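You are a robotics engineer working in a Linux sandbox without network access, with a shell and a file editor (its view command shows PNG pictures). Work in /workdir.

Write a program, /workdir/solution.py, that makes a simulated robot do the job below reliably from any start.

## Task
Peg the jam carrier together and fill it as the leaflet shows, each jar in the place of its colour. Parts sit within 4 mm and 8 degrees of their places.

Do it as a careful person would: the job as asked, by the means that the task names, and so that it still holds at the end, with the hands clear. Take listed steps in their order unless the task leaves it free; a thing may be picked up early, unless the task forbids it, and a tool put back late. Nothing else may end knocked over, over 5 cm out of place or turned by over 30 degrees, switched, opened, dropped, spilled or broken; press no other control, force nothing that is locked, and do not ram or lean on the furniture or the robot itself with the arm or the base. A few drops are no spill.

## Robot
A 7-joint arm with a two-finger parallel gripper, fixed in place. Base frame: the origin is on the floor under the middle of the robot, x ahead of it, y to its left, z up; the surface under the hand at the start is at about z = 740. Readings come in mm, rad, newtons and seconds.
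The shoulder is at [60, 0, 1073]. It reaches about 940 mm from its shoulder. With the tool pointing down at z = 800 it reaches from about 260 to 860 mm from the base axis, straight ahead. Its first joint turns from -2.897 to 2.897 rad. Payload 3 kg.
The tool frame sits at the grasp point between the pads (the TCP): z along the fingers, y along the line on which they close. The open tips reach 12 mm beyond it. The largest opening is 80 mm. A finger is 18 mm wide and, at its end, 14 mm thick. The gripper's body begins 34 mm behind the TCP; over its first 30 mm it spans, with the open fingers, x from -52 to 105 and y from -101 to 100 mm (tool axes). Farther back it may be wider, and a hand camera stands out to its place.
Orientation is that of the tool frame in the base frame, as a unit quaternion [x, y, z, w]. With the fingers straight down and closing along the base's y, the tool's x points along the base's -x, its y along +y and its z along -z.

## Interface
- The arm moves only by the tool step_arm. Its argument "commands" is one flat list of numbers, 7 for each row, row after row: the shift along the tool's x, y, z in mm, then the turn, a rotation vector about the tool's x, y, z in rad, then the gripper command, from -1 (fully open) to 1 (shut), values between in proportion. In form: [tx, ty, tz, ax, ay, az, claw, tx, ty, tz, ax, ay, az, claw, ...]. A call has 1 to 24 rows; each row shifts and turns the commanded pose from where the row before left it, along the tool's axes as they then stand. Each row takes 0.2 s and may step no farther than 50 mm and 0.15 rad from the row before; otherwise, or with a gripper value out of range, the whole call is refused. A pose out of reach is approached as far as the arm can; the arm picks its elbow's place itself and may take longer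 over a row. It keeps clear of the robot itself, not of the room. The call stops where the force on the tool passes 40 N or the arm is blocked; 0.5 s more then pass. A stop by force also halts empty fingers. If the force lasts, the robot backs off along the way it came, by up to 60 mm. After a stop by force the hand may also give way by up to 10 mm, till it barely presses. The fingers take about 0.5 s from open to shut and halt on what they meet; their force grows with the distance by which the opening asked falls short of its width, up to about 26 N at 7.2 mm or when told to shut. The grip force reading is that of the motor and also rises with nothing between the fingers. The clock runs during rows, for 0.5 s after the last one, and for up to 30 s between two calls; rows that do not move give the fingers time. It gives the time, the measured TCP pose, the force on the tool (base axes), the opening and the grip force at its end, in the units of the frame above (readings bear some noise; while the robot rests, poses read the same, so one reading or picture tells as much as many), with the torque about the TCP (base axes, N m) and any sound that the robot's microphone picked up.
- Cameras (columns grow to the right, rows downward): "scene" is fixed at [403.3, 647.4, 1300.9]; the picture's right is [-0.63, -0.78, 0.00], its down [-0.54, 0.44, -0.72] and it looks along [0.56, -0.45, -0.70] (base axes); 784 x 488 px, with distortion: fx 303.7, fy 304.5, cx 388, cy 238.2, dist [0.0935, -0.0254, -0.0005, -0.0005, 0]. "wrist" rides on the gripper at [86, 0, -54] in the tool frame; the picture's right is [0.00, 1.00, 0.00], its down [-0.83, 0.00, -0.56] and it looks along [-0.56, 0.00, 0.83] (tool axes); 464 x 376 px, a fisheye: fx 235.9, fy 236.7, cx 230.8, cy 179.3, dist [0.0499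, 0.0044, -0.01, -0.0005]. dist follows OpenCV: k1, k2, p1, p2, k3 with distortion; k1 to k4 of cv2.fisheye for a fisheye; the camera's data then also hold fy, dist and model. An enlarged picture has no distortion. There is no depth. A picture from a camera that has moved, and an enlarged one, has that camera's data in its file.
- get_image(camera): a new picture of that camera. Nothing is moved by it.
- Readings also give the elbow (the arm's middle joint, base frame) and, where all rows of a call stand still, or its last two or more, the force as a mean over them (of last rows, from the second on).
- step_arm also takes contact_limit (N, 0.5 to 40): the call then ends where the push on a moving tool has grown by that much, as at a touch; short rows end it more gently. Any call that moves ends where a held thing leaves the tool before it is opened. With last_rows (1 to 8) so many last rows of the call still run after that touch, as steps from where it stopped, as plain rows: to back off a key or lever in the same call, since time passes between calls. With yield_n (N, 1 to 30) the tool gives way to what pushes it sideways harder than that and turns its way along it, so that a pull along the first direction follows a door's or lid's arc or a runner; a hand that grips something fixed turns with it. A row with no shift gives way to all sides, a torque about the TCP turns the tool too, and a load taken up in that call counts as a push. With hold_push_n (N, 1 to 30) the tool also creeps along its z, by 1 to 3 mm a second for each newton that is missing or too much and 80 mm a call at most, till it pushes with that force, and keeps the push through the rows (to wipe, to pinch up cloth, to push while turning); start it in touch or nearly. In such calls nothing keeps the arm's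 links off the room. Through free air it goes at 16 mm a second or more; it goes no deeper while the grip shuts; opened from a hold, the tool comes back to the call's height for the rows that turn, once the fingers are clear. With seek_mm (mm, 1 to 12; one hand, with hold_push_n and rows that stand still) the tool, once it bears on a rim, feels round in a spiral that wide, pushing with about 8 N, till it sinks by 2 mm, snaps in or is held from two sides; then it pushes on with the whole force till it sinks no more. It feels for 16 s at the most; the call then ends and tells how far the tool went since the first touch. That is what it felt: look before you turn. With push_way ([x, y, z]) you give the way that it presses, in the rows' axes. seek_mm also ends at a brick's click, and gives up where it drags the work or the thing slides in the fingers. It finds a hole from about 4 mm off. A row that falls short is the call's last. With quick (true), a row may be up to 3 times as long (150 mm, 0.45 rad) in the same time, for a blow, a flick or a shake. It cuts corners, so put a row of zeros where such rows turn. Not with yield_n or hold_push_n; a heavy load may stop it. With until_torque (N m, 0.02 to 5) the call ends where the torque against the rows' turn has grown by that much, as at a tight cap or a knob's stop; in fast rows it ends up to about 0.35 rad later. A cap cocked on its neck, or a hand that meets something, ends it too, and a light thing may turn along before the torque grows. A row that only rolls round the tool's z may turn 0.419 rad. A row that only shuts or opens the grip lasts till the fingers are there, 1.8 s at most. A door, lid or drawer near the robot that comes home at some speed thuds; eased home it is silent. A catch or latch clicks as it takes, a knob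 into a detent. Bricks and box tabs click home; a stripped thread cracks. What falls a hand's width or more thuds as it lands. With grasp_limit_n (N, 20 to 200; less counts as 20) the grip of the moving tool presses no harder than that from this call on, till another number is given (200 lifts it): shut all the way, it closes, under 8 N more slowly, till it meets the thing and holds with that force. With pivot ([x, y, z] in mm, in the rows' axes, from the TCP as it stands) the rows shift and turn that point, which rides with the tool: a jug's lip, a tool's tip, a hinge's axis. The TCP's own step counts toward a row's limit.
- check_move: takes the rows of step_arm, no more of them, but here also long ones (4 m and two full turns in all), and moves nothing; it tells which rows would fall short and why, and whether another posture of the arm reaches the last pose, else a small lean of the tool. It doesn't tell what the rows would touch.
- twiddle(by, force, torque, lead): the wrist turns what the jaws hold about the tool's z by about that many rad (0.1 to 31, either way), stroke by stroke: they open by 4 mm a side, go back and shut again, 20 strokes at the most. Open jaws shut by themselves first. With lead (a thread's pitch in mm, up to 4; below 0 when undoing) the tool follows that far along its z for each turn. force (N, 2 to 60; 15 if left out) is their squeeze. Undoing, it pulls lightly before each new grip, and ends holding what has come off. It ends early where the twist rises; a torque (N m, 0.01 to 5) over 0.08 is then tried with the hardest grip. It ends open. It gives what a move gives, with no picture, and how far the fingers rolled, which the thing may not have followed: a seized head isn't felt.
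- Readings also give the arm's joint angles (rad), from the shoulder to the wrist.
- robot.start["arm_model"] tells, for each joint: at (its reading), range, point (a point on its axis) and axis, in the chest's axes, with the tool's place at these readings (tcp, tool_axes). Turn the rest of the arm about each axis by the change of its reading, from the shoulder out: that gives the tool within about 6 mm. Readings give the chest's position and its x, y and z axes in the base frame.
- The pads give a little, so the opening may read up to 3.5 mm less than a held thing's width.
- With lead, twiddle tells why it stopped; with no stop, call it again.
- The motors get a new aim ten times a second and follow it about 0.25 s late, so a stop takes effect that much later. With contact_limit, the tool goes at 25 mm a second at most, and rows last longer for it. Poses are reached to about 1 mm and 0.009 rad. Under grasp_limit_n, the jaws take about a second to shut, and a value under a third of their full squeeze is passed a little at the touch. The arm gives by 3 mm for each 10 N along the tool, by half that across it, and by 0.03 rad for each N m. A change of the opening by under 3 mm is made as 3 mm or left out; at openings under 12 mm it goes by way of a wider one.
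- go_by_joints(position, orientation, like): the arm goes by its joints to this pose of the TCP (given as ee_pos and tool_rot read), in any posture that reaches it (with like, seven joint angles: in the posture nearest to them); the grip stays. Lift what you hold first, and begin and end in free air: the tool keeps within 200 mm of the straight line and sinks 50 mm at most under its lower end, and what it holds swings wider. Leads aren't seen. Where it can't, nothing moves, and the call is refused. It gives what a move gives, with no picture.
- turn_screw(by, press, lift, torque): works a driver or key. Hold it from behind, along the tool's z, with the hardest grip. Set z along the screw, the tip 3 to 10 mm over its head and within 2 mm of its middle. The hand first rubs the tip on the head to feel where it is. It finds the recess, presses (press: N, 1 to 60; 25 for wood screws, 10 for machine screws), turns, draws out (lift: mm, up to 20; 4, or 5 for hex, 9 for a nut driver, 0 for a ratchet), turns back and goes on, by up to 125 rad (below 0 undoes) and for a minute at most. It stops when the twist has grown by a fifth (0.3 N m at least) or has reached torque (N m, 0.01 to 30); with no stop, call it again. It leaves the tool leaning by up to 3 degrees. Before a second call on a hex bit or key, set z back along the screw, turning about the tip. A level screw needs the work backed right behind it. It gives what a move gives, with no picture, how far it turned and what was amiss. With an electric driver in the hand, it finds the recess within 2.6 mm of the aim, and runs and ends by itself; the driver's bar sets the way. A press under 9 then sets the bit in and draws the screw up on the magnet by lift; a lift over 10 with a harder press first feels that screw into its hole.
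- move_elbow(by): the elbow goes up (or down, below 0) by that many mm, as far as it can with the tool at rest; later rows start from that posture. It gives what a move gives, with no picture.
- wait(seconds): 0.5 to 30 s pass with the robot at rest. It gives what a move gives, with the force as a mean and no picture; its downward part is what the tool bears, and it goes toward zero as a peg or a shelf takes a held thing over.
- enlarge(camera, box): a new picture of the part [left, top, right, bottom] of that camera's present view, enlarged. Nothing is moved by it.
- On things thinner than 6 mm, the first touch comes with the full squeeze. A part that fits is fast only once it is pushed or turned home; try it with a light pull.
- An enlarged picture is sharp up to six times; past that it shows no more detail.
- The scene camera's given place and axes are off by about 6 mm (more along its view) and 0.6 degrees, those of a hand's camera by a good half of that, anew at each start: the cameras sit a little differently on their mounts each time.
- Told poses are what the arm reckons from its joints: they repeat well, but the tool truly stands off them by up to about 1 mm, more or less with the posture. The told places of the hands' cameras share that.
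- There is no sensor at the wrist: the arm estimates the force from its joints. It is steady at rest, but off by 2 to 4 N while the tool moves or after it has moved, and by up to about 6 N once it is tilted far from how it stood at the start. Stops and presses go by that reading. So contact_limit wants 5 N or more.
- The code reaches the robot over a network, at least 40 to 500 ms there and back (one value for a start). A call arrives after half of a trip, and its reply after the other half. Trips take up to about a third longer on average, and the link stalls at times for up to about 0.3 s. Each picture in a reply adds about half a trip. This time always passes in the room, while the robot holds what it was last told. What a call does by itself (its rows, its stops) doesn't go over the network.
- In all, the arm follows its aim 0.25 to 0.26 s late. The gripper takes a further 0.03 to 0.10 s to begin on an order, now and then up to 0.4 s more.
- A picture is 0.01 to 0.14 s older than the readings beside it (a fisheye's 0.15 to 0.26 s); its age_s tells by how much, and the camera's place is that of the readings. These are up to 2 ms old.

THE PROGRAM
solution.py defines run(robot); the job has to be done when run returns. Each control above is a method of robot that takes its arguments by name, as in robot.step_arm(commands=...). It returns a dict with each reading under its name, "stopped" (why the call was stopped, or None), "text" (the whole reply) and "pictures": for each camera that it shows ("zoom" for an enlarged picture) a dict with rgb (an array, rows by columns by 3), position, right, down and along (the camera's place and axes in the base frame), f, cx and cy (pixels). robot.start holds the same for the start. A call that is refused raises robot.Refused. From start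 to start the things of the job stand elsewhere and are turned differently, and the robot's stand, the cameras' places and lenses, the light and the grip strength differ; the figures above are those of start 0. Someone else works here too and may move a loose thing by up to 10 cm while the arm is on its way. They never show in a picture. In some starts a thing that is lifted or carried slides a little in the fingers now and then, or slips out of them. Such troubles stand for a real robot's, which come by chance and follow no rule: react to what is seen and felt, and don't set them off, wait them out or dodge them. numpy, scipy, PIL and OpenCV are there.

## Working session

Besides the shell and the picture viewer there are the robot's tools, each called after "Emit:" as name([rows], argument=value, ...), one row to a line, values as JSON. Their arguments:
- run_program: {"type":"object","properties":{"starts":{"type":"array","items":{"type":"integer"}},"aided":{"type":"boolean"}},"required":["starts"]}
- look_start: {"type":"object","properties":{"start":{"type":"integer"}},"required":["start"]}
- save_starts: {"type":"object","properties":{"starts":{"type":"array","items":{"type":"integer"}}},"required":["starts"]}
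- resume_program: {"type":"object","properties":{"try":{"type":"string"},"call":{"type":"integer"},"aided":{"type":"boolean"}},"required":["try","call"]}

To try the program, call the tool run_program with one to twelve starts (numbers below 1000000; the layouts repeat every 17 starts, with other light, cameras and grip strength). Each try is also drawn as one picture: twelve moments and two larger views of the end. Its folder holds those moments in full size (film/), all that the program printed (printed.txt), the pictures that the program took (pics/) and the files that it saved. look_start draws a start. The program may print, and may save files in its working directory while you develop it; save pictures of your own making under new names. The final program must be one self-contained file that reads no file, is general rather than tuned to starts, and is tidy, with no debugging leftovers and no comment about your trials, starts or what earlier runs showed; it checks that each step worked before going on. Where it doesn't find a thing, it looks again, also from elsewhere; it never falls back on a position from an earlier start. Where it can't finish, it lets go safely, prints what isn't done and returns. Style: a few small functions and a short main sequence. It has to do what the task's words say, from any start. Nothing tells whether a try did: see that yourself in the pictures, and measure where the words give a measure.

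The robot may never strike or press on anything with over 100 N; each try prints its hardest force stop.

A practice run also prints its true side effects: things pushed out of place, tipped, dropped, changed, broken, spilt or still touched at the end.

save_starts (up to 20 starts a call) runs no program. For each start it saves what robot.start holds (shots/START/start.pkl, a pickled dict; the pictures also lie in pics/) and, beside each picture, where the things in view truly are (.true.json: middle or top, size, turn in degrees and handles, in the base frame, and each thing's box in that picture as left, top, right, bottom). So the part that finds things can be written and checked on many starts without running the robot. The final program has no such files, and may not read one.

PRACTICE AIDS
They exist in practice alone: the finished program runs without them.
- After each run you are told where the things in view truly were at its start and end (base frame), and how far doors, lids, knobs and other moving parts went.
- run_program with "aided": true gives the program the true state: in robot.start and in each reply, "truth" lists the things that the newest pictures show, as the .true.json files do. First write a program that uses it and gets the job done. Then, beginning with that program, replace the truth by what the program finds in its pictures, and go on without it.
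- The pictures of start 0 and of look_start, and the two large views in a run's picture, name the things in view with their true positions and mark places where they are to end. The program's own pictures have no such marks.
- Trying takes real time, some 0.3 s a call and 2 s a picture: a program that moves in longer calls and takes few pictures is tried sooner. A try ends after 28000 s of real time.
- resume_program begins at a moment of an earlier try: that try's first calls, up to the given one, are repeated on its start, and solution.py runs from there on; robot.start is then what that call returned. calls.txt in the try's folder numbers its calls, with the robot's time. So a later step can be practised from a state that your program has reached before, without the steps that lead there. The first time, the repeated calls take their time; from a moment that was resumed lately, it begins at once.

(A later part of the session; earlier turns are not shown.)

```bash
cd /workdir/dev; cat p2_view.py p5_find.py p6_plan.py
```

```text
# ---------------------------------------------------------------- pictures

class View:
    """An enlarged wrist picture, with the tool's pose at the time."""

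    def __init__(self, picture, tool, opening, mount):
        self.rgb = picture["rgb"]
        self.tones = np.sqrt(self.rgb.astype(np.float32) * 255)
        self.f, self.centre = picture["f"], np.array([picture["cx"], picture["cy"]])
        self.size = np.array(self.rgb.shape[1::-1])
        self.told, self.mount = told_pose(picture), mount
        self.tool, self.hand = tool, [(PALM, tool)] + hand_parts(tool, opening)[1:]

    @property
    def camera(self):
        return self.told @ self.mount.pose

    def project(self, points):
        local = apply(inv(self.camera), points)
        return self.centre + self.f * local[..., :2] / np.maximum(local[..., 2:], 1)

    def rays(self, pixels):
        flat = (np.asarray(pixels, float) - self.centre) / self.f
        return unit(np.insert(flat, 2, 1, axis=-1) @ self.camera[:3, :3].T)

    def at_height(self, pixels, height):
        rays, eye = self.rays(pixels), self.camera[:3, 3]
        return eye + rays * (TABLE + height - eye[2]) / np.minimum(rays[..., 2:], -0.05)

    def pixel_mm(self, point):
        return apply(inv(self.camera), point)[2] / self.f

    def shows(self, points, blockers=(), border=4):
        """Which of the points lie in the picture with nothing known in front of them."""
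        pixels, eye = self.project(points), self.camera[:3, 3]
        free = ((pixels > border) & (pixels < self.size - 1 - border)).all(-1)
        for shape, place in list(blockers) + self.hand:
            to_middle, ways = apply(place, shape.middle) - eye, unit(points - eye)
            near = free & (norm(np.cross(ways, to_middle), axis=1) < shape.radius)
            if near.any():
                free[near] = ~shape.hides(apply(inv(place), points[near]), apply(inv(place), eye))
        return free

    def outline(self, shape, place, blockers=(), most=5000):
        """The visible edge points of a shape, their pixels and the normals there."""
        thin = slice(None, None, len(shape.points) // (2 * most) + 1)
        points = apply(place, shape.points[thin])
        seen = self.shows(points, [(shape, place), *blockers]) & (points[:, 2] > TABLE - 3)
        points, pixels = points[seen], self.project(points[seen])
        along = self.project(points + 0.1 * shape.tangents[thin][seen] @ place[:3, :3].T) - pixels
        return points, pixels, unit(along)[:, ::-1] * (1, -1)

    def sample(self, image, pixels):
        grid = np.float32(pixels).reshape(len(pixels), -1, 2)
        values = cv2.remap(image, grid, None, cv2.INTER_LINEAR, borderMode=cv2.BORDER_REPLICATE)
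        return values.reshape(pixels.shape[:-1] + image.shape[2:])

    def without(self, things):
        """Which pixels show neither the hand nor any of the things."""
        free = np.ones(self.size[::-1], np.uint8)
        for shape, place in self.hand + [(thing.shape, thing.pose) for thing in things]:
            for piece in self.project(apply(place, shape.pieces)):
                cv2.fillConvexPoly(free, cv2.convexHull(np.int32(np.round(piece))), 0)
        return cv2.erode(free, np.ones((5, 5)), borderValue=0)

    def nearest_edges(self, pixels, normals, reach):
        """For each pixel: the offset along its normal to the likeliest edge, and that edge's strength."""
        steps = np.arange(-reach - 2, reach + 2.01, 0.5)
        along = (normals[:, ::-1] * (1, -1))[:, None, None] * np.array([-2, -1, 0, 1, 2])[:, None]
        grid = pixels[:, None, None] + steps[:, None, None] * normals[:, None, None] + along
        profile = self.sample(self.tones, grid).mean(2)
        slope = 2 * norm(gaussian_filter1d(profile, 1.4, axis=1, order=1), axis=-1)
        inner = slope[:, 1:-1]
        peaks = (inner >= slope[:, :-2]) & (inner > slope[:, 2:]) & (abs(steps[1:-1]) <= reach)
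        merit = peaks * np.minimum(inner, 20) * np.exp(-0.85 * (steps[1:-1] / reach) ** 2)
        best, rows = merit.argmax(1) + 1, np.arange(len(pixels))
        before, peak, after = (slope[rows, best + k] for k in (-1, 0, 1))
        fine = np.clip(0.25 * (before - after) / np.minimum(before - 2 * peak + after, -1e-6), -0.5, 0.5)
        return steps[best] + fine, peak * (merit.max(1) > 0)


def edge_maps(tones, spread):
    """For eight directions, how edge-like each pixel is across that direction (0 to 1), spread by some pixels."""
    smooth = cv2.GaussianBlur(tones, (0, 0), 0.9)
    gx, gy = cv2.Sobel(smooth, -1, 1, 0) / 8, cv2.Sobel(smooth, -1, 0, 1) / 8
    xx, xy, yy = (np.einsum("ijk,ijk->ij", a, b) for a, b in ((gx, gx), (gx, gy), (gy, gy)))
    slopes = [np.sqrt(abs(c * c * xx + 2 * c * s * xy + s * s * yy))
              for c, s, _ in np.float32([heading(k * np.pi / 8) for k in range(8)])]
    levels = [np.maximum(0, slopes[k] - 1.5 * slopes[k - 4]) ** 2 for k in range(8)]
    return np.array([cv2.dilate(cv2.GaussianBlur(level / (level + 12), (0, 0), 0.7), np.ones((2 * spread + 1,) * 2))
                     for level in levels])


def sector(normals):
    return np.round(bearing(normals.T) * 8 / np.pi).astype(int) % 8


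def told_pose(picture):
    axes = np.column_stack([picture["right"], picture["down"], picture["along"]])
    return pose(picture["position"], Rotation.from_matrix(axes).as_matrix())


def edge_planes(view, shape, place, blockers, reach, offset=0.0):
    """Pairs visible edge points with planes through the camera and the picture's edges."""
    points, pixels, normals = view.outline(shape, place, blockers)
    if len(points) < 4:
        return np.zeros((0, 3)), np.zeros((0, 3)), np.zeros(0), np.zeros(0)
    scale = view.pixel_mm(points.mean(0))
    steps, strength = view.nearest_edges(pixels + offset, normals, max(1.5, reach / scale))
    found = pixels + offset + normals * steps[:, None]
    planes = unit(np.cross(view.rays(found), view.rays(found + normals[:, ::-1] * (1, -1))))
    misses = ((points - view.camera[:3, 3]) * planes).sum(1)
    return points, planes, misses, np.clip((strength - 2) / 6, 0, 1)


def levers(points, planes, frame):
    """How the misses change as the points shift along, and turn about, the axes of a frame."""
    axes = frame[:3, :3]
    return np.hstack([planes @ axes, np.cross(points - frame[:3, 3], planes) @ axes])


def robust_step(jacobian, misses, weights, scale, spread, so_far):
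    """A least-squares step that ignores outliers and keeps the total within a prior spread."""
    prior, step = (1.0 / np.asarray(spread, float)) ** 2, np.zeros(len(spread))
    for widen in (4, 2, 1, 1, 1):
        trust = weights / (1 + ((misses + jacobian @ step) / (scale * widen)) ** 2)
        weighted = jacobian.T * trust
        step = -np.linalg.solve(weighted @ jacobian + np.diag(prior), weighted @ misses + prior * so_far)
    return step


def nudge(step):
    return shift(*step[:3]) @ turn(step[3:6])


STANDING = (20, 20, 1e-3, 1e-5, 1e-5, 0.3)


def fit(shape, place, views, blockers=(), spread=STANDING, frame=None, reaches=(3, 2, 1.2, 0.8)):
    """Refines a pose; the spread tells how freely it may move in the frame's axes.

    Returns the pose and the share of its visible edges that the pictures bear out.
    """
    frame = pose(place[:3, 3]) if frame is None else frame
    start, total = place, np.zeros(6)
    for reach in reaches:
        points, planes, misses, weights = map(np.concatenate, zip(
            *[edge_planes(view, shape, place, blockers, reach) for view in views]))
        if len(points) < 12:
            return start, 0.0
        jacobian = levers(points, planes, frame)
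        step = robust_step(jacobian, misses, weights, reach / 4, spread, total)
        total += step
        place = frame @ nudge(total) @ inv(frame) @ start
    tolerance = max(0.8, 0.8 * views[0].pixel_mm(place[:3, 3]))
    return place, weights[abs(misses + jacobian @ step) < tolerance].sum() / max(len(points), 40)


def slides(radius, step, first=X, second=Y):
    """Shifts on a grid within a disc."""
    line = np.arange(-(radius // step), radius // step + 1) * step
    return np.array([a * first + b * second for a in line for b in line if np.hypot(a, b) <= radius])


def search(shape, guesses, views, moves, step, blockers=(), most=200):
    """Tries each guessed pose with each shift; returns each guess at its best shift, best first."""
    scores, counts = np.zeros((len(guesses), len(moves))), np.full(len(guesses), 10)
    for view in views:
        maps = None
        for k, guess in enumerate(guesses):
            points, _, normals = view.outline(shape, guess, blockers, most)
            if len(points) < 8:
                continue
            if maps is None:
                maps = edge_maps(view.tones, int(np.clip(step / view.pixel_mm(points.mean(0)) / 2 + 0.3, 0, 8)))
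            pixels = np.clip(view.project(points + moves[:, None]) + 0.5, 0, view.size - 1).astype(int)
            scores[k] += maps[sector(normals), pixels[..., 1], pixels[..., 0]].sum(1)
            counts[k] += len(points)
    return [shift(*moves[scores[k].argmax()]) @ guesses[k] for k in np.argsort(-scores.max(1) / counts)]


def yawed(place, angles):
    """The pose turned on the spot about the vertical, by each of the angles."""
    spot = pose(place[:3, 3])
    return [spot @ turn(Z * angle) @ inv(spot) @ place for angle in angles]


def calibrate(mount, shape, place, views):
    """Finds how the wrist camera truly sits, from pictures of one standing shape; returns that shape's pose."""
    spread, total, start = (4, 4, 4, 0.008, 0.008, 0.008) + STANDING, np.zeros(12), place
    frame, error = pose(start[:3, 3]), mount.pose
    for slide, reach in ((16, 2), (6, 2), (0, 2), (0, 1.5), (0, 1), (0, 0.8)):
        rows = []
        for view in views:
            offset = 0.0
            if slide:
                rough = search(shape, [place], [view], slides(slide, 1.0), 1.0)[0]
                offset = view.project(apply(rough, shape.middle)) - view.project(apply(place, shape.middle))
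            points, planes, misses, weights = edge_planes(view, shape, place, (), reach, offset)
            jacobian = np.hstack([-levers(points, planes, view.camera), levers(points, planes, frame)])
            rows.append((jacobian, misses, weights / 4))
        total += robust_step(*map(np.concatenate, zip(*rows)), reach / (1.5 if slide else 4), spread, total)
        mount.pose, place = error @ nudge(total[:6]), frame @ nudge(total[6:]) @ inv(frame) @ start
    return place


# ---------------------------------------------------------------- finding things

class Chart:
    """Several pictures flattened onto level planes, to scan a stretch of table for shapes."""
    STEP = 4

    def __init__(self, views, centre, radius):
        self.views, line = views, np.arange(-radius, radius, self.STEP / 2, dtype=np.float32)
        self.grid = np.dstack([*np.meshgrid(centre[0] + line, centre[1] + line), np.zeros((len(line),) * 2)])
        self.flat = {}

    def flattened(self, height):
        """For each picture: the pixels on a level, with eight edge maps and a map of dark spots."""
        if height not in self.flat:
            self.flat[height] = []
            for view in self.views:
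                pixels = np.float32(view.project(self.grid + (TABLE + height) * Z))
                maps = edge_maps(view.sample(view.tones, pixels), 1)[:, ::2, ::2]
                pixels = pixels[::2, ::2]
                dark = cv2.GaussianBlur(view.sample(darkness(view), pixels), (0, 0), 1.0)
                self.flat[height].append((pixels, np.float16([*maps, dark])))
        return self.flat[height]

    def layer(self, height, masks):
        total, count = 0.1, 0.4
        for view, mask, (pixels, maps) in zip(self.views, masks, self.flattened(height)):
            free = np.float32(view.sample(mask, pixels))
            total, count = total + maps * free, count + free
        return np.pad(total / count, ((0, 0), (60, 60), (60, 60)))

    def scan(self, shape, rest, known, count):
        """Scores and poses of the likeliest places for a shape that lies so, where no known thing is."""
        points, tangents = landmarks(shape, rest)
        masks = [view.without([thing for thing in known if thing.shape is not LEAFLET]) for view in self.views]
        layers = {height: self.layer(height, masks) for height in np.unique(points[:, 2])}
        size = len(self.grid) // 2
        best, angles = np.zeros((2, size, size), np.float32)
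        for yaw in np.arange(0, 2 * np.pi, self.STEP / max(norm(points[:, :2], axis=1).max(), 0.1)):
            cells = np.round(apply(turn(Z * yaw), points) / self.STEP).astype(int) + 60
            maps = np.where(tangents.any(1), sector(apply(turn(Z * (yaw + np.pi / 2)), tangents)), 8)
            score = np.zeros_like(best)
            for (x, y, _), height, k in zip(cells, points[:, 2], maps):
                score += layers[height][k, y:y + size, x:x + size] / len(points)
            angles[score > best], best = yaw, np.maximum(best, score)
        peaks = np.argwhere((best == cv2.dilate(best, np.ones((7, 7)))) & (best > 0.3))
        found = []
        for y, x in peaks[np.argsort(-best[tuple(peaks.T)])]:
            place = on_table(*self.grid[2 * y, 2 * x, :2], angles[y, x]) @ rest
            middle = apply(place, shape.middle)
            if len(found) < count and norm(middle[:2]) < 1020 and all(
                    thing.shape.depth(apply(inv(thing.pose), middle)) > 3 for thing in known):
                found.append((best[y, x], place))
        return found


def darkness(view):
    """How much darker each brown pixel is than its surroundings (0 to 1)."""
    red, green, _ = np.log(cv2.GaussianBlur(np.float32(view.rgb), (0, 0), 0.8) + 4).transpose(2, 0, 1)
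    disc = cv2.getStructuringElement(cv2.MORPH_ELLIPSE, (25, 25))
    return np.clip(cv2.morphologyEx(green, cv2.MORPH_BLACKHAT, disc) / 0.7, 0, 1) * (red - green > 0.25)


def landmarks(shape, rest, most=100):
    """Points to scan for, with their edge's direction: level edges that show from above, or a peg's dark core."""
    if shape is PEG:
        points, tangents = apply(rest, np.outer([10, 22, 34, 46], Z)), np.zeros((4, 3))
    else:
        points, tangents = apply(rest, shape.points), shape.tangents @ rest[:3, :3].T
        seen = ~shape.hides(apply(inv(rest), points + 0.3 * Z), apply(inv(rest), 1e6 * Z))
        keep = np.flatnonzero(seen & (abs(tangents[:, 2]) < 0.01) & (points[:, 2] > (60 if shape is JAR else 4)))
        keep = keep[::len(keep) // most + 1]
        points, tangents = points[keep], tangents[keep]
    points[:, 2] = np.round(points[:, 2] / 6) * 6
    return points, tangents


# ---------------------------------------------------------------- choosing grips and places

HOVER = 60.0
Option = namedtuple("Option", "cost place in_way")
Plan = namedtuple("Plan", "cost start grip end in_way")


def lifting(place):
    return [shift(z=height) @ place for height in (HOVER, 25, 0)]


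def entering(kind, seat):
    """The poses of a part on its route to a seat, and those that the hand takes as it leaves."""
    path = [blend(a, b, share) for a, b in zip(kind.route, kind.route[1:])
            for share in np.linspace(0, 1, int(norm((a - b)[:3, 3]) / 28) + 1, endpoint=False)]
    return [seat @ way for way in path] + lifting(seat)


def rate(cell, kind, paths, things, movable=()):
    """For each of the kind's grips, the best path: its cost, where it ends and the things in the hand's way."""
    paths, options = np.array(paths), []
    fixed = np.array([thing not in movable for thing in things] + [True])
    margins = np.array([0.5 if thing.kind is TROUGHS else 5 for thing in things] + [0.8])
    tools = np.array([paths @ grip.pose for grip in kind.grips])
    joints, strains = cell.arm.kinematics.solve(tools.reshape(-1, 4, 4))
    joints, strains = joints.reshape(tools.shape[:3] + (7,)), strains.reshape(tools.shape[:3]).max(2)
    for grip, ways, postures, strain in zip(kind.grips, tools, joints, strains):
        best = Option(np.inf, None, [])
        for k in np.argsort(strain):
            if strain[k] < best.cost:
                spare = cell.room(ways[k], postures[k], grip.width + GAPE, things, 20.0).min(0) - margins
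                in_way = [thing for thing, room in zip(things, spare) if room <= 0]
                cost = strain[k] + 1.5 * (1 - np.clip(spare[:-1], 0, 15).min(initial=15) / 15) ** 2 + 3 * len(in_way)
                if (spare[fixed] > 0).all() and cost < best.cost:
                    best = Option(cost, paths[k, -1], in_way)
        options.append(best)
    return options


def rate_lifting(cell, kind, place, things, movable=()):
    return rate(cell, kind, [lifting(place @ spin) for spin in kind.turns], things, movable)


def cheapest(kind, takes, puts):
    """The best plan to take a part and to put it somewhere in one and the same grip."""
    return min((Plan(grip.cost + take.cost + put.cost, take.place, grip, put.place, take.in_way + put.in_way)
                for grip, take, put in zip(kind.grips, takes, puts)), key=lambda plan: plan.cost)


def free_spots(cell, thing):
    """Poses on open table, clear of the carrier's site and easy to reach, the best first."""
    kind, shoulder = thing.kind, cell.arm.kinematics.shoulder[:2]
    yaws = np.arange(0, 2 * np.pi / len(kind.turns), np.pi / 4)
    places = np.array([on_table(*spot, bearing(spot - shoulder) + yaw) for yaw in yaws
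                       for spot in (cell.site.pose[:3, 3] + slides(560, 35))[:, :2]
                       if 320 < norm(spot - shoulder) < 700])
    places = places[cell.on_known_table(kind.shape, places)]
    room = gaps(kind.shape, places, cell.others(thing) + [Thing(TROUGHS, cell.site.pose, ELBOW_ROOM)], 70.0)
    room = np.minimum(room[:, :-1].min(1), room[:, -1] + 25 * (room[:, -1] > 5))
    spots = places[:, :2, 3]
    merit = room - abs(norm(spots - shoulder, axis=1) - 500) / 8 - norm(spots - thing.middle[:2], axis=1) / 40
    return places[[k for k in np.argsort(-merit) if room[k] > 14]]


def plan_aside(cell, thing, movable, onward=None):
    """A plan to stand a thing on a free spot; onward rates its grips for what is to follow from there."""
    kind, things, plans = thing.kind, cell.others(thing), []
    takes = rate_lifting(cell, kind, thing.pose, things, movable)
    for place in free_spots(cell, thing)[:40] if min(take.cost for take in takes) < np.inf else ():
        puts = rate_lifting(cell, kind, place, things + [cell.site])
        plan = cheapest(kind, takes, puts)
        plan = plan._replace(cost=plan.cost + (cheapest(kind, puts, onward).cost if onward else 0))
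        plans += [plan] if plan.cost < np.inf else []
        if len(plans) == 8:
            break
    if not plans:
        raise Trouble(f"I find no way to shift the {kind.name}")
    return min(plans, key=lambda plan: plan.cost)


def choose_site(cell):
    """Where to build: at the trough, or as near as gives the arm reach and room at both ends."""
    start, shoulder = cell.carrier.pose, cell.arm.kinematics.shoulder[:2]
    places = np.array([start] + [on_table(*spot, bearing(spot - shoulder) + rad(yaw - 90)) for yaw in (-14, -7, 0, 7, 14)
                                 for spot in (start[:3, 3] + slides(220, 20))[:, :2]])
    spots = places[:, :2, 3] - shoulder
    askew = abs(wrap(bearing(places[:, :2, 0].T) + np.pi / 2 - bearing(spots.T)))
    off = abs(norm(spots, axis=1) - 520)
    costs = 2.0 * (np.arange(len(places)) > 0) + norm((places - start)[:, :2, 3], axis=1) / 200 + askew + off / 150
    good = (askew < rad(24)) & (off < 125) & cell.on_known_table(FOOTING, places)
    places, costs, things = places[good], costs[good], cell.others(cell.carrier)
    loose = np.array([thing.kind in LOOSE for thing in things])
    footing, elbow = (gaps(shape, places, things, 10.0) for shape in (FOOTING, ELBOW_ROOM))
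    costs += (footing[:, loose] < 6).sum(1) + 0.4 * (elbow[:, loose] < 4).sum(1)
    costs[np.minimum(footing[:, ~loose] - 4, elbow[:, ~loose]).min(1) <= 0] = np.inf
    if costs.min(initial=np.inf) == np.inf:
        raise Trouble("there is no room to build the carrier")
    return Thing(TROUGHS, places[costs.argmin()], FINISHED)


def obstructs(cell, thing):
    """Whether a loose thing stands on the site, or so near it that it could not be taken later."""
    if gaps(FOOTING, cell.site.pose[None], [thing])[0, 0] < 6:
        return True
    return norm(thing.middle - cell.site.middle) < 330 and \
        min(take.cost for take in rate_lifting(cell, thing.kind, thing.pose, [cell.site])) == np.inf
```

```bash
cd /workdir/dev; cat p7_look.py p8_main.py
```

```text
# ---------------------------------------------------------------- keeping track of things

SURE = 0.55
FIRM = (0.3, 0.3, 0.3, 0.003, 0.003, 0.003)
SLID = (3, 0.4, 3, 0.005, 0.1, 0.005)
ASKEW = (10, 10, 10, 0.2, 0.2, 0.2)


def refit(shape, place, views, blockers, guesses, moves, step, spreads=(STANDING, STANDING), frame=None, lead=0.08):
    """Fits a shape where it is expected and where a search puts it; the search has to do clearly better."""
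    stay = fit(shape, place, views, blockers, spreads[0], frame)
    jump = max((fit(shape, guess, views, blockers, spreads[1], frame)
                for guess in search(shape, guesses, views, moves, step, blockers)[:2]), key=lambda found: found[1])
    return jump if jump[1] > max(stay[1] + lead, SURE) else stay


def refit_standing(shape, place, views, blockers, radius=10):
    """Fits a shape that stands on the table near a pose; a peg may face any way."""
    step = radius / 7
    angles = [0] if shape is JAR else np.arange(-5, 6) * 1.4 * step / shape.radius
    if shape is PEG and place[2, 2] > 0.5:
        angles = rad(np.arange(0, 180, 12))
    return refit(shape, place, views, blockers, yawed(place, angles), slides(radius, step), step)


def confirm(cell, thing, views, radius=10):
    """Corrects a standing thing's pose from pictures; returns whether they show it."""
    place, score = refit_standing(thing.shape, thing.pose, views, cell.blockers(thing), radius)
    if score > SURE:
        thing.pose = place
    return score > SURE


def detect(cell, chart, kind, count, shape=None):
    """Up to so many poses of things of a kind that the chart shows and that are not yet known."""
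    shape, known, found = shape or kind.shape, cell.others(cell.held), []
    for rest, enough in zip(kind.rests, (0.36, 0.48, 0.48)):
        tries = []
        for merit, place in chart.scan(shape, rest, known, 2 * count + 4) if len(found) < count else ():
            views = [view for view in chart.views if view.shows(apply(place, shape.corners[::3])).any()]
            if views:
                place, score = refit_standing(shape, place, views, [(thing.shape, thing.pose) for thing in known])
                tries.append((merit * score, place))
        for score, place in sorted(tries, key=lambda found: -found[0]):
            if score > enough and len(found) < count and gaps(shape, place[None], known).min(initial=0) > -4:
                found.append(place)
                known.append(Thing(kind, place, shape))
    return found


def blue_bearing(cell):
    """The bearing of the blue end boards, from the scene camera's first picture, or None."""
    picture = cell.arm.robot.start["pictures"]["scene"]
    hue, saturation, value = cv2.split(cv2.cvtColor(cv2.GaussianBlur(picture["rgb"], (0, 0), 1), cv2.COLOR_RGB2HSV))
    pixels = np.argwhere((hue > 85) & (hue < 115) & (saturation > 50) & (value > 25))[:, ::-1]
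    points = View(picture, cell.arm.tool, 0, SimpleNamespace(pose=pose())).at_height(pixels, 80)
    points = points[abs(norm(points[:, :2], axis=1) - 600) < 350]
    return bearing(np.median(points, 0) - cell.arm.kinematics.shoulder) if len(points) > 40 else None


def sweep(cell):
    """Takes pictures over the whole table, from other places each time."""
    arm, views = cell.arm, []
    out, slant, offset = ((385, 28, 0), (560, 14, 12), (470, 24, -8))[cell.sweeps % 3]
    ways = np.arange(-110, 111, 24) if cell.facing is None else np.degrees(cell.facing) + offset + np.arange(-48, 49, 24)
    ways = rad(np.clip(ways, -110, 110))
    cell.sweeps += 1
    for way in ways if arm.joints[0] < ways.mean() else ways[::-1]:
        camera = on_table(*arm.kinematics.shoulder[:2], way) @ shift(out, 0, 420) @ turn(Y * -rad(slant)) @ DOWN @ QUARTER
        with suppress(Trouble):
            cell.travel(camera @ inv(arm.camera))
            views.append(arm.picture())
    return views


def chart_of(views):
    centres = np.array([view.at_height(view.centre, 0) for view in views])
    return Chart(views, (centres.min(0) + centres.max(0)) / 2, 760)


def find_trough(cell, views):
    """Finds the trough, and by it roughly how the wrist camera sits; returns whether it is there."""
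    for _, place in chart_of(views).scan(TROUGH, pose(), [], 2):
        cell.arm.mount.pose = pose()
        showing = [view for view in views if view.shows(apply(place, TROUGH.corners)).mean() > 0.7]
        if showing:
            place, score = fit(TROUGH, calibrate(cell.arm.mount, TROUGH, place, showing), showing)
            toward_purple = heading(bearing(place[:3, 3] - cell.arm.kinematics.shoulder) - rad(135))
            cell.carrier = Thing(TROUGHS, place @ ENDS[int(place[:3, 0] @ toward_purple < 0)])
            if score > SURE:
                return True
    return False


def find_fixtures(cell, views):
    """Finds the trough, the rack with its parts and the leaflet; returns whether all are there."""
    cell.things, shoulder = [], cell.arm.kinematics.shoulder
    if not find_trough(cell, views):
        return False
    cell.things = [cell.carrier]
    racks = detect(cell, chart_of(views), RACKS, 1, FULL_RACK)
    guesses = [on_table(*cell.carrier.middle[:2], bearing(cell.carrier.middle - shoulder) - np.pi / 2)
               @ shift(x, y) @ turn(Z * rad(yaw)) for x in (-200, 0, 200) for y in (120, 280) for yaw in range(-40, 41, 2)]
    leaflet = search(LEAFLET, guesses, views, slides(130, 7), 7, most=100)[0]
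    leaflet, score = fit(LEAFLET, leaflet, views, reaches=(8, 6, 4, 3, 2))
    for rack in racks:
        cell.things += [Thing(RACKS, rack), *[Thing(kind, rack @ slot) for kind, slot in RACKED], Thing(LEAFLETS, leaflet)]
        cell.facing = bearing(apply(rack, (-62, 0, 0)) - shoulder) - rad(38)
    return bool(racks) and score > 0.4


def calibrate_camera(cell):
    """Looks at the trough from four sides, to learn how the wrist camera sits; returns the pictures."""
    trough, views = cell.carrier, []
    way = bearing(trough.middle - cell.arm.kinematics.shoulder)
    for side, distance, slant in ((0, 380, 20), (1.6, 330, 34), (-1.6, 330, 34), (0, 260, 10)):
        cell.look_at(trough.middle, distance, way + side * np.array([1, 0.7]), (slant, slant - 10, slant + 10))
        views.append(cell.arm.picture(apply(trough.pose, TROUGH.corners)))
    trough.pose = calibrate(cell.arm.mount, TROUGH, trough.pose, views)
    return views


def name_colours(cell, views):
    """Tells the jars apart by their lids: purple is the bluest, orange the least blue."""
    def blueness(jar):
        points = apply(jar.pose, slides(18, 3) + 66 * Z)
        _, green, blue = np.concatenate([view.sample(view.rgb, view.project(points))[
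            view.shows(points, cell.blockers(jar))] for view in views]).mean(0)
        return blue / green

    for k, jar in enumerate(sorted(cell.all(JARS), key=blueness)):
        jar.colour = ("orange", "red", "purple")[k // 2]


def survey(cell):
    """Finds everything on the table; pegs that are hidden for now are marked as lost."""
    blue, views = blue_bearing(cell), []
    cell.facing = None if blue is None else blue - rad(38)
    while not find_fixtures(cell, views := views + sweep(cell)):
        if cell.sweeps == 3:
            raise Trouble("I cannot find the trough, the rack and the leaflet")
        cell.facing = None if cell.sweeps == 2 else cell.facing
    close = calibrate_camera(cell)
    for thing in cell.others(cell.carrier):
        confirm(cell, thing, views)
    while True:
        chart = chart_of(views)
        for kind, count in ((BLOCKS, 1), (JARS, 6), (HANDLES, 1), (PEGS, 6)):
            cell.things += [Thing(kind, place) for place in detect(cell, chart, kind, count - len(cell.all(kind)))]
        if len(cell.all(JARS)) == 6 and cell.all(HANDLES) and (len(cell.all(PEGS)) == 6 or cell.sweeps > 1):
            break
        if cell.sweeps > 3:
            raise Trouble("I cannot find all the jars and the handle")
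        views = views[-5:] + sweep(cell)
    name_colours(cell, views + close)
    corners = np.concatenate([apply(thing.pose, thing.shape.corners) for thing in cell.things])
    cell.outline = ConvexHull(corners[:, :2]).equations
    for _ in range(6 - len(cell.all(PEGS))):
        cell.things.append(Thing(PEGS, cell.all(RACKS)[0].pose))
        cell.things[-1].lost = True


def seek(cell, thing, chart):
    """The best pose and score for a lost thing in a chart: upright or lying, on the table or on something low."""
    shape, views = thing.shape, chart.views
    known = [other for other in cell.others(cell.held) if other.kind not in (RACKS, BLOCKS)]
    blockers, found = [(other.shape, other.pose) for other in known], [(thing.pose, 0.0)]
    guesses = [(level, place) for rest, level in product(thing.kind.rests, (0, 15, 25))
               for _, place in chart.scan(shape, shift(z=level) @ rest, known, 2 if level else 4)]
    for level, guess in guesses + [(0, thing.pose), (5, shift(z=5) @ thing.pose)]:
        place, score = refit_standing(shape, guess, views, blockers, 20)
        askew, better = fit(shape, place, views, blockers, ASKEW, pose(apply(place, shape.middle)), (8, 6, 4, 3, 2, 1))
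        found += [(place, 0 if level else score), (askew, better - 0.08)]
    return max((entry for entry in found if above_table(shape, entry[0][None])[0] > -2), key=lambda entry: entry[1])


def refind(cell, thing):
    """Searches for a lost thing, first around where it was last and then over the whole table."""
    thing.lost, spot, views = True, np.append(thing.middle[:2], TABLE), []
    way = bearing(spot - cell.arm.kinematics.shoulder)
    for side in (0, 1.3, -1.3):
        with suppress(Trouble):
            cell.look_at(spot, 300 + thing.shape.radius / 2, way + side + np.array([0, 0.4, -0.4]), (25, 15, 38))
            views.append(cell.arm.picture())
    place, score = seek(cell, thing, Chart(views, spot, 220)) if views else (None, 0)
    found = [place] if score > SURE else []
    for _ in range(2):
        found = found or [place for place in detect(cell, chart_of(views + sweep(cell)), thing.kind, 1, thing.shape)
                          if cell.on_known_table(thing.shape, place[None], 120)[0]]
    if not found:
        raise Trouble(f"I cannot find the {thing.kind.name}")
    thing.pose, thing.lost = found[0], False


def locate(cell, thing):
    """Takes a close look at a thing, and searches for it if it is not where it was."""
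    for _ in range(3):
        if thing.lost:
            refind(cell, thing)
        slants = (45, 35, 25) if thing.kind is PEGS else (30, 18, 42)
        cell.look_at(thing.middle, 250 + 0.6 * thing.shape.radius, slants=slants, subject=thing)
        if confirm(cell, thing, [cell.arm.picture(apply(thing.pose, thing.shape.corners), 22)]):
            return
        thing.lost = True
    raise Trouble(f"I cannot make out the {thing.kind.name}")


def watch_hand(cell, view, in_free_air):
    """Corrects the grip for how the held part sits; in free air, where all of it shows, also for a long slide."""
    part, tool = cell.held, view.tool
    if not cell.holds():
        raise Trouble(f"the {part.kind.name} has slipped out of the fingers")
    place, blockers = tool @ inv(cell.grip), cell.blockers(part)
    if in_free_air:
        step = 2.5 / norm(part.shape.corners - cell.grip[:3, 3], axis=1).max()
        guesses = [tool @ turn(Y * angle) @ inv(cell.grip) for angle in np.arange(-0.3, 0.3, step)]
        place, score = refit(part.shape, place, [view], blockers, guesses,
                             slides(22, 1.3, tool[:3, 0], tool[:3, 2]), 1.3, (FIRM, SLID), tool, 0.17)
    else:
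        place, score = fit(part.shape, place, [view], blockers, FIRM, tool)
    if score > SURE:
        part.pose, cell.grip = place, inv(place) @ tool


def watch(cell, in_free_air=False):
    """Measures the held part and the carrier in one picture, and returns that picture."""
    view, carrier = cell.arm.picture(), cell.carrier
    if cell.held:
        watch_hand(cell, view, in_free_air)
    place, score = refit_standing(carrier.shape, carrier.pose, [view], cell.blockers(carrier))
    if score < 0.7:
        place, score = refit_standing(carrier.shape, place, [view], cell.blockers(carrier), 30)
    if score < SURE:
        carrier.lost = True
        raise Trouble("the carrier is not where it was")
    carrier.pose = place
    return view


# ---------------------------------------------------------------- handling

def apart(shape, a, b):
    """How far any corner of a shape is apart between two poses."""
    return norm(apply(a, shape.corners) - apply(b, shape.corners), axis=1).max()


def withdraw(cell):
    """Opens the fingers and takes them straight up."""
    arm = cell.arm
    if cell.held:
        cell.held.pose, cell.held = arm.tool @ inv(cell.grip), None
    arm.jaws(cell.pinch.width + GAPE)
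    arm.go(shift(z=20) @ arm.aim, pace=6)
    arm.go(shift(z=HOVER - 20) @ arm.aim)


def grasp(cell, thing, grip):
    """Hovers over a thing, makes sure that it is still there, and grips it."""
    arm, cell.pinch = cell.arm, grip
    arm.jaws(grip.width + GAPE)
    cell.travel(shift(z=HOVER) @ thing.pose @ grip.pose)
    view = arm.picture(apply(thing.pose, thing.shape.corners), 20)
    place, score = fit(thing.shape, thing.pose, [view], cell.blockers(thing))
    if score < 0.5:
        raise Trouble(f"the {thing.kind.name} is not where it was")
    thing.pose = cell.origin = place
    arm.go(shift(z=25) @ place @ grip.pose)
    stopped = arm.follow([place @ grip.pose], pace=5, contact_limit=8)
    if not stopped:
        arm.jaws(0)
    if stopped or not cell.holds():
        withdraw(cell)
        raise Trouble(f"the fingers missed the {thing.kind.name}")
    cell.held, cell.grip = thing, grip.pose


def pick(cell, thing, plan):
    thing.pose = plan.start
    grasp(cell, thing, plan.grip)
    cell.arm.go(shift(z=20) @ cell.arm.aim, pace=6)
    cell.arm.go(shift(z=HOVER - 20) @ cell.arm.aim, pace=15)


def put_down(cell, place):
    """Stands the held thing on the table."""
    arm, thing = cell.arm, cell.held
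    cell.travel(shift(z=HOVER + 20) @ place @ cell.grip)
    watch_hand(cell, arm.picture(), True)
    arm.go(shift(z=25) @ place @ cell.grip)
    arm.go(shift(z=5) @ place @ cell.grip, pace=5, contact_limit=8)
    arm.follow([shift(z=-0.4) @ place @ cell.grip], pace=2, contact_limit=6)
    withdraw(cell)
    thing.pose = place


def movable(cell, waiting):
    return [thing for thing in cell.things if thing.kind in LOOSE and thing not in waiting]


def set_aside(cell, thing, waiting=(), onward=None):
    """Stands a thing on a free spot, or first does so with a thing that is in the way of that."""
    locate(cell, thing)
    plan = plan_aside(cell, thing, movable(cell, waiting), onward)
    if plan.in_way:
        set_aside(cell, plan.in_way[0], (*waiting, thing))
    else:
        pick(cell, thing, plan)
        put_down(cell, plan.end)


def fetch(cell, thing, paths):
    """Picks a thing up in a grip that suits one of the paths, and returns where that path ends."""
    kind = thing.kind
    for _ in range(8):
        locate(cell, thing)
        things = cell.others(thing)
        puts = rate(cell, kind, paths, things, movable(cell, ()))
        plan = cheapest(kind, rate_lifting(cell, kind, thing.pose, things, movable(cell, ())), puts)
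        if min(put.cost for put in puts) == np.inf:
            raise Trouble(f"the hand cannot get to the place of the {kind.name}")
        if plan.cost == np.inf:
            set_aside(cell, thing, onward=puts)
        elif plan.in_way:
            set_aside(cell, plan.in_way[0], (thing,))
        else:
            pick(cell, thing, plan)
            return plan.end
    raise Trouble(f"I cannot get at the {kind.name}")


def advance(cell, target):
    """Brings the held part to a pose in the carrier's frame, correcting by sight; returns whether it got there."""
    arm, part = cell.arm, cell.held
    for limit in (10, 16, 24):
        aim = cell.carrier.pose @ target @ cell.grip @ inv(arm.tool) @ arm.aim
        stopped = arm.follow([aim], pace=5, contact_limit=limit)
        watch(cell)
        miss = apart(part.shape, part.pose, cell.carrier.pose @ target)
        if miss < 1.2 + part.shape.radius / 250 or stopped and miss > 7:
            break
    return miss < 2.2 + part.shape.radius / 100


def back_out(cell, count=None):
    """Takes the held part back by so many stages of its way into the carrier, or all the way."""
    ways = [cell.carrier.pose @ way @ cell.grip for way in cell.trail[::-1][:count]]
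    cell.arm.follow(ways, pace=6, contact_limit=25)


def enter(cell, last, target):
    """One stage of the way in; where the part meets a rim, it feels round for the opening."""
    cell.trail.append(last)
    if advance(cell, target):
        return True
    for probe in cell.held.kind.probes:
        back_out(cell, 1)
        cell.arm.follow([cell.carrier.pose @ last @ probe @ cell.grip], pace=5, contact_limit=10)
        if advance(cell, target @ probe):
            cell.grip = probe @ cell.grip
            return True
    return False


def insert(cell, seat):
    """Takes the held part along its route into a seat; where it sticks, backs out and aims afresh."""
    route = [seat @ way for way in cell.held.kind.route]
    cell.travel(cell.carrier.pose @ route[0] @ cell.grip)
    for _ in range(2):
        cell.trail = []
        watch(cell, True)
        cell.arm.go(cell.carrier.pose @ route[0] @ cell.grip)
        if all(enter(cell, *stage) for stage in zip(route, route[1:])):
            return
        back_out(cell)
    cell.trail = []
    raise Trouble(f"the {cell.held.kind.name} did not go in")


def release(cell, seat):
    """Lets go of a part and checks that it stays in its seat; if it has shifted, grips it again and eases it home."""
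    part = cell.held
    for _ in range(3):
        withdraw(cell)
        view = watch(cell)
        home = part.pose = cell.carrier.pose @ seat
        if not confirm(cell, part, [view]):
            locate(cell, part)
        off = norm(part.middle - apply(home, part.shape.middle))
        if off < 2.8:
            return
        if off > 15:
            break
        part.pose = shift(*part.middle - apply(home, part.shape.middle)) @ home
        grasp(cell, part, cell.pinch)
        advance(cell, seat)
    raise Trouble(f"the {part.kind.name} does not stay in its place")


def install(cell, kind, colour, seats):
    """One step of the leaflet: fetches the handiest part of a kind and seats it."""
    carrier = cell.carrier

    def effort(thing):
        takes = rate_lifting(cell, kind, thing.pose, cell.others(thing), movable(cell, ()))
        distance = norm(thing.middle - apply(carrier.pose @ seats[0], kind.shape.middle))
        return 99 * thing.lost + min(20, *(take.cost for take in takes)) + distance / 100

    if carrier.lost:
        locate(cell, carrier)
    part = min((thing for thing in cell.all(kind) if thing.colour == colour), key=effort)
    cell.site.pose = start = carrier.pose
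    seat = inv(start) @ fetch(cell, part, [entering(kind, start @ seat) for seat in seats])
    insert(cell, seat)
    release(cell, seat)
    cell.things.remove(part)
    cell.seated.append((kind, seat))
    cell.trail, carrier.shape = [], joined([(carrier.shape, pose()), (kind.shape, seat)])


def make_room(cell):
    """Clears a site on which the arm can work at both ends of the trough, and puts the trough there."""
    cell.site = cell.site or choose_site(cell)
    while in_way := [thing for thing in movable(cell, ()) if not thing.lost and obstructs(cell, thing)]:
        set_aside(cell, min(in_way, key=lambda thing: -thing.shape.bounds[1, 2]))
    if apart(TROUGH, cell.carrier.pose, cell.site.pose) > 5:
        put_down(cell, fetch(cell, cell.carrier, [lifting(cell.site.pose)]))
        locate(cell, cell.carrier)
        cell.site.pose = cell.carrier.pose


def recover(cell):
    """After a mishap: frees the hand, and notes a thing that has slipped out of it."""
    arm, thing = cell.arm, cell.held
    if thing and not cell.holds():
        fall = (arm.tool @ inv(cell.grip) - cell.origin)[:2, 3]
        thing.pose, thing.lost, cell.held = shift(*fall) @ cell.origin, True, None
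    if cell.held:
        back_out(cell)
    cell.trail = []
    if cell.held:
        things = cell.others(thing)
        number = [grip is cell.pinch for grip in thing.kind.grips].index(True)
        for place in free_spots(cell, thing)[:40]:
            put = rate_lifting(cell, thing.kind, place, things)[number]
            if put.cost < np.inf:
                return put_down(cell, put.place)
        raise Trouble(f"there is no room to put the {thing.kind.name} down")


def persist(cell, step, *arguments):
    """Does a step, and tries it again after a mishap."""
    for attempts_left in range(6, -1, -1):
        try:
            recover(cell)
            return step(cell, *arguments)
        except Trouble as trouble:
            if not attempts_left:
                raise
            print(f"{trouble}; trying again")


def inspect(cell):
    """A last look from both ends and from the front; returns the names of parts that are not in their seats."""
    carrier, views = cell.carrier, []
    for way in (np.pi, 0, np.pi / 2):
        with suppress(Trouble):
            cell.look_at(carrier.middle, 380, bearing(carrier.pose[:3, 0]) + way + np.array([0, 0.4, -0.4]), (30, 20, 10))
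            views.append(cell.arm.picture(apply(carrier.pose, carrier.shape.corners)))
    if not views or not confirm(cell, carrier, views):
        raise Trouble("I cannot see the finished carrier")
    parts, amiss = [(kind.shape, carrier.pose @ seat) for kind, seat in cell.seated], []
    for k, (shape, home) in enumerate(parts):
        place, score = refit_standing(shape, home, views, [(TROUGH, carrier.pose)] + parts[:k] + parts[k + 1:], 7)
        if score < 0.4 or norm(apply(place, shape.middle) - apply(home, shape.middle)) > 4:
            amiss.append(cell.seated[k][0].name)
    return amiss


def let_go(cell):
    """Stands a held thing on the table, and lifts the hand clear."""
    with suppress(Trouble):
        recover(cell)
    cell.arm.follow([shift(z=max(0, TABLE + 300 - cell.arm.aim[2, 3])) @ cell.arm.aim], contact_limit=15)


def run(robot):
    cell = Cell(robot)
    try:
        survey(cell)
        persist(cell, make_room)
        for step in STEPS:
            persist(cell, install, *step)
        amiss = inspect(cell)
        print("Not seen in its place: " + ", ".join(amiss) if amiss else "The carrier is pegged together and filled.")
    except Trouble as trouble:
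        left = [f"{colour} {kind.name}".strip() for kind, colour, _ in STEPS[len(cell.seated):]]
        print(f"{trouble}. Not done: {', '.join(left) or 'the last check'}.")
    let_go(cell)
```

```bash
cd /workdir/dev; cat hooks.py dbg.py build.sh ed.py x.py m.py
```

```text
# ---- DEV ONLY: logging
G=globals(); T0=time.time(); CELL=[None]; NC=[0]; KINDS={k.name:k for k in (TROUGHS,BOARDS,JARS,HANDLES,RACKS,BLOCKS,LEAFLETS,SHORTS,LONGS,PEGS)}
LAST={}
import builtins
def log(*a): builtins.print(*a,file=open('log.txt','a'))
def print(*a,**k): log('!!',*a); builtins.print(LAST.get('n'),*a,flush=True)
def f1(a): return '['+' '.join('%.1f'%x for x in a)+']'
def hook(name,before=None,after=None):
    f=G[name]
    def g(*a,**k):
        s=before(*a,**k) if before else None
        r=f(*a,**k)
        if after: after(s,r,*a,**k)
        return r
    G[name]=g
def _fit(s,r,shape,place,views,*a,**k): LAST['v']=views[0]; LAST['fit']=r[1]
hook('fit',None,_fit)
def _refit(s,r,*a,**k): LAST['s']=r[1]; LAST['p']=r[0]
hook('refit',None,_refit)
def _confirm(s,r,cell,thing,views,*a):
    if len(views)==1: log('  look',thing.kind.name,thing.colour,f1(rel(s,LAST['p'])),'%.2f'%LAST['s'],'#%d'%draw(views[0],[(thing.shape,LAST['p'])],'look'))
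hook('confirm',lambda c,t,*a:t.pose,_confirm)
hook('pick',lambda c,t,p:log('PICK',t.kind.name,t.colour,'grip',[g is p.grip for g in t.kind.grips].index(True),'cost %.1f'%p.cost,'at',f1(t.middle[:2]),'call',NC[0]))
def _grasped(s,r,cell,t,g): log('  hover %.2f'%LAST['fit'],f1(rel(s,t.pose)[[0,1,5]]),'#%d'%draw(LAST['v'],[(t.shape,t.pose)],'hover'),'\n  width %.1f'%cell.arm.width)
hook('grasp',lambda c,t,g:t.pose,_grasped)
hook('put_down',lambda c,p:log(' PUT at',f1(p[:2,3])))
def _wh2(cell,v,free):
    dump(cell,v); r=_WH(cell,v,free)
    if not free: LAST['s']=LAST['fit']
    LAST['hand']='hand %s %.2f'%(f1(rel(cell.grip,cell.pinch.pose)),LAST['s'])
    if sys._getframe(1).f_code.co_name!='watch': log('  ',LAST['hand'],'#%d'%draw(v,[(cell.held.shape,LAST['p'])],'hand'))
    return r
def dump(cell,v):
    pickle.dump(dict(view={k:x for k,x in v.__dict__.items() if k not in('tones','hand')},width=cell.arm.width,grip=cell.grip,pinch=cell.pinch and cell.pinch.pose,
        things=[(t.kind.name,t.pose,t.colour,t.lost) for t in cell.things],held=cell.things.index(cell.held) if cell.held else None,seated=list(LAST.get('seated',[])),truth=LAST.get('truth')),open('v%03d.pkl'%_n[0],'wb'))
_WH=watch_hand; watch_hand=_wh2
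_W=watch
def watch(cell,*a):
    old=cell.carrier.pose; LAST['hand']=''
    try: v=_W(cell,*a)
    except Trouble: log('  carrier %.2f'%LAST['s'],'#%d'%draw(LAST['v'],[(cell.carrier.shape,old)],'bad')); raise
    h=cell.held; r=cell.arm.reading
    log('  ',LAST['hand'],'car',f1(rel(old,cell.carrier.pose)[[0,1,5]]),'%.2f'%LAST['s'],'at',f1(rel(cell.carrier.pose@LAST['seat'],h.pose)) if h else '','F',f1(r['wrist_force']),'#%d'%draw(v,[(cell.carrier.shape,cell.carrier.pose)]+([(h.shape,h.pose)] if h else []),'watch'))
    if LAST.get('truth'): log('      ',truth_line(cell))
    return v
hook('insert',lambda c,seat,*a:LAST.update(seat=seat))
hook('back_out',lambda c,n=None:log('  BACK',n))
hook('seek',None,lambda s,r,c,t,ch:log('  seek %.2f'%r[1],f1(rel(t.pose,r[0])),'#%d'%draw(ch.views[0],[(t.shape,r[0])],'seek')))
hook('refind',lambda c,t:log('REFIND',t.kind.name),lambda s,r,c,t:log('  found',f1(rel(pose(),t.pose))))
hook('choose_site',None,lambda s,r,c:log('site',f1(rel(c.carrier.pose,r.pose))))
hook('survey',None,lambda s,r,c:log('survey',c.sweeps,[t.kind.name[:3]+t.colour[:1]+'?'*t.lost for t in c.things[7:]],'mount',f1(rel(pose(),c.arm.mount.pose))))
_F=Arm.follow
def _follow(self,*a,**k):
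    r=_F(self,*a,**k)
    if r: log('  stop:',r[:90],f1(self.reading['wrist_force']),'call',NC[0])
    return r
Arm.follow=_follow
def save(cell,tag):
    a=cell.arm; cur={k:v for k,v in a.__dict__.items() if k not in('robot','kinematics','reading','lens')}; cur['mount']=a.mount.pose
    pickle.dump(dict(arm=cur,things=[(t.kind.name,t.pose,t.colour,t.lost) for t in cell.things],site=cell.site.pose if cell.site else None,
        rest={k:v for k,v in cell.__dict__.items() if k in('facing','sweeps','outline')},seated=list(LAST.get('seated',[])),call=NC[0],n=tag,
        clock=a.reading['clock'],start=LAST['start0']),open(f'state{tag}.pkl','wb'))
def find_state(start):
    import glob
    best=None
    for f in sorted(glob.glob('/workdir/runs/*/state*.pkl')):
        d=pickle.load(open(f,'rb')); e=norm(d['arm']['aim'][:3,3]-start['ee_pos'])+abs(d.get('clock',start['clock']+.5)-start['clock'])
        if e<3 and (best is None or e<=best[0]+1e-6): best=(e,f,d)
    _,f,d=best; log('RESUME',f)
    d.setdefault('n',int(f.split('state')[-1][:-4]))
    if 'start' not in d: d['start']=pickle.load(open('/workdir/shots/%s/start.pkl'%f.split('_start')[1].split('/')[0].split('_')[0],'rb'))
    return d
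def _survey(cell):
    d=LAST.get('resume')
    if not d: return _S(cell)
    a=cell.arm; a.reading=LAST['now']
    for k,v in d['arm'].items():
        if k=='mount': a.mount.pose=v
        else: setattr(a,k,v)
    for n,p,c,l in d['things']:
        t=Thing(KINDS[n],p); t.colour,t.lost=c,l; cell.things.append(t)
    cell.carrier=cell.things[0]; cell.__dict__.update(d['rest'])
    if d['site'] is not None: cell.site=Thing(TROUGHS,d['site'],FINISHED)
    LAST['seated']=list(d['seated'])
    for n,seat in d['seated']: restore(cell,KINDS[n],seat)
def restore(cell,kind,seat): cell.seated.append((kind,seat)); cell.carrier.shape=joined([(cell.carrier.shape,pose()),(kind.shape,seat)])
_S=survey; survey=_survey
_P=persist
def persist(cell,step,*a):
    n=LAST['n']=LAST.get('n',-1)+1
    if LAST.get('resume') and n<LAST['resume']['n']: return
    if n>=LAST.get('stop',99): raise SystemExit
    save(cell,n); log('== STEP',n,a[0].name if a and isinstance(a[0],Kind) else step.__name__,'call',NC[0],'real %d'%(time.time()-T0),'clock %d'%cell.arm.reading['clock'])
    r=_P(cell,step,*a)
    if a and isinstance(a[0],Kind): LAST.setdefault('seated',[]).append((a[0].name,LAST['seat']))
    return r
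def truth_line(cell):
    T=LAST.get('truth') or []; tr=[t for t in T if t['name']=='carrier trough']
    if not tr: return ''
    P=on_table(*tr[0]['centre'][:2],rad(tr[0]['yaw'])); C=cell.carrier.pose
    if P[:3,0]@C[:3,0]<0: P=P@ENDS[1]
    out='TRUE car '+f1(rel(C,P)[[0,1,5]])+' t%d'%tr[0]['tilt']; P=pose(P[:3,3],C[:3,:3])
    for t in T:
        q=apply(inv(P),t['centre'])
        if t is not tr[0] and abs(q[0])<170 and abs(q[1])<70 and ('jar' not in t['name']):
            out+=' %s%s y%d t%d'%(t['name'][:3],f1(q),(t['yaw']-np.degrees(bearing(C[:3,0]))+45)%90-45,t['tilt'])
    return out
_I=inspect
def inspect(cell):
    f0=G['refit_standing']; out=[]; V=[]
    def f(shape,home,views,*a):
        p,s=f0(shape,home,views,*a); V[:]=views
        out.append('%s(%.2f)'%(f1((apply(p,shape.middle)-apply(home,shape.middle))[:2]),s)); return p,s
    G['refit_standing']=f
    try: return _I(cell)
    finally:
        G['refit_standing']=f0; log('INSPECT',*out[1:],'#',[draw(v,[],'end') for v in V])
class Counting:
    def __init__(s,r):
        s.r=r; s.start=r.start; s.Refused=r.Refused
        if r.start['clock']>0:
            d=LAST['resume']=find_state(r.start); LAST['now']=r.start; s.start=d['start']; NC[0]=d['call']
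        LAST['start0']=dict(s.start,pictures={k:dict(v,rgb=None) for k,v in s.start['pictures'].items()})
    def __getattr__(s,n):
        f=getattr(s.r,n)
        def g(**k):
            r=f(**k); NC[0]+=1
            if n=='enlarge': LAST['truth']=r.get('truth')
            return r
        return g
_RUN=run
def run(robot):
    try: _RUN(Counting(robot))
    except SystemExit: pass
    except Exception as e: traceback.print_exc(file=open('trace.txt','w')); print('EXC',repr(e)[:150],[f.name for f in traceback.extract_tb(e.__traceback__)][-7:])
    print('END real %d'%(time.time()-T0),'calls',NC[0])


# ---- DEV ONLY
import pickle, time, os, sys, traceback
np.set_printoptions(precision=1, suppress=True, linewidth=200)
_n=[0]
def draw(view, items, tag=''):
    im=cv2.resize(view.rgb,None,fx=1.5,fy=1.5,interpolation=cv2.INTER_CUBIC)
    for (shape,place),col in zip(items,[(0,255,0),(0,255,255),(255,0,255)]*9):
        for q in view.outline(shape,place,[i for i in items if i[1] is not place],1500)[1]:
            cv2.circle(im,(int((q[0]*1.5+.25)*4),int((q[1]*1.5+.25)*4)),3,col,-1,cv2.LINE_AA,2)
    cv2.putText(im,f'{_n[0]} {tag}',(4,18),0,.6,(255,255,255),2)
    cv2.imwrite(f'dbg_{_n[0]:03d}.jpg',im[...,::-1]); _n[0]+=1
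    return _n[0]-1
def rel(a,b):
    d=inv(a)@b; return np.r_[d[:3,3],np.degrees(rotvec(d))]
def truth_things(start):
    out=[]
    for t in start['truth']:
        n=t['name']; x,y,_=t['centre']; P=shift(x,y,t['foot_top_z'][0])@turn(Z*rad(t['yaw']))
        if n=='long divider': P=P@turn(Z*-np.pi/2); out.append(Thing(RACKS,shift(z=-5)@P@shift(x=-82)))
        out.append(Thing({'carrier trough':TROUGHS,'end board':BOARDS,'short divider':SHORTS,'long divider':LONGS,'handle bar':HANDLES,'peg':PEGS}.get(n,JARS),P))
    return out
class Fake:
    def __init__(s,i): s.start=pickle.load(open(f'/workdir/shots/{i}/start.pkl','rb'))
cd /workdir/dev; cat p[1-8]_*.py > clean.py; cat clean.py dbg.py > core.py; cat core.py hooks.py $1 > ../solution.py
def sub(f,a,b):
    s=open(f).read(); assert s.count(a)==1,(f,a,s.count(a)); open(f,'w').write(s.replace(a,b))
def between(f,a,b,new):
    s=open(f).read(); i=s.index(a); j=s.index(b,i) if b else len(s); open(f,'w').write(s[:i]+new+s[j:])
LAST['stop']=4
def recover(cell): raise SystemExit
import cv2,numpy as np,sys
run=sys.argv[1]; ns=sys.argv[2:]; cols=min(3,len(ns)) if len(ns)!=4 else 2; s=480 if len(ns)>2 else 690
ims=[cv2.resize(cv2.imread(f'/workdir/runs/{run}/dbg_{int(n):03d}.jpg'),(s,s),interpolation=cv2.INTER_AREA) for n in ns]
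while len(ims)%cols: ims.append(ims[0]*0)
cv2.imwrite('/tmp/a.jpg',np.vstack([np.hstack(ims[i:i+cols]) for i in range(0,len(ims),cols)]))
```

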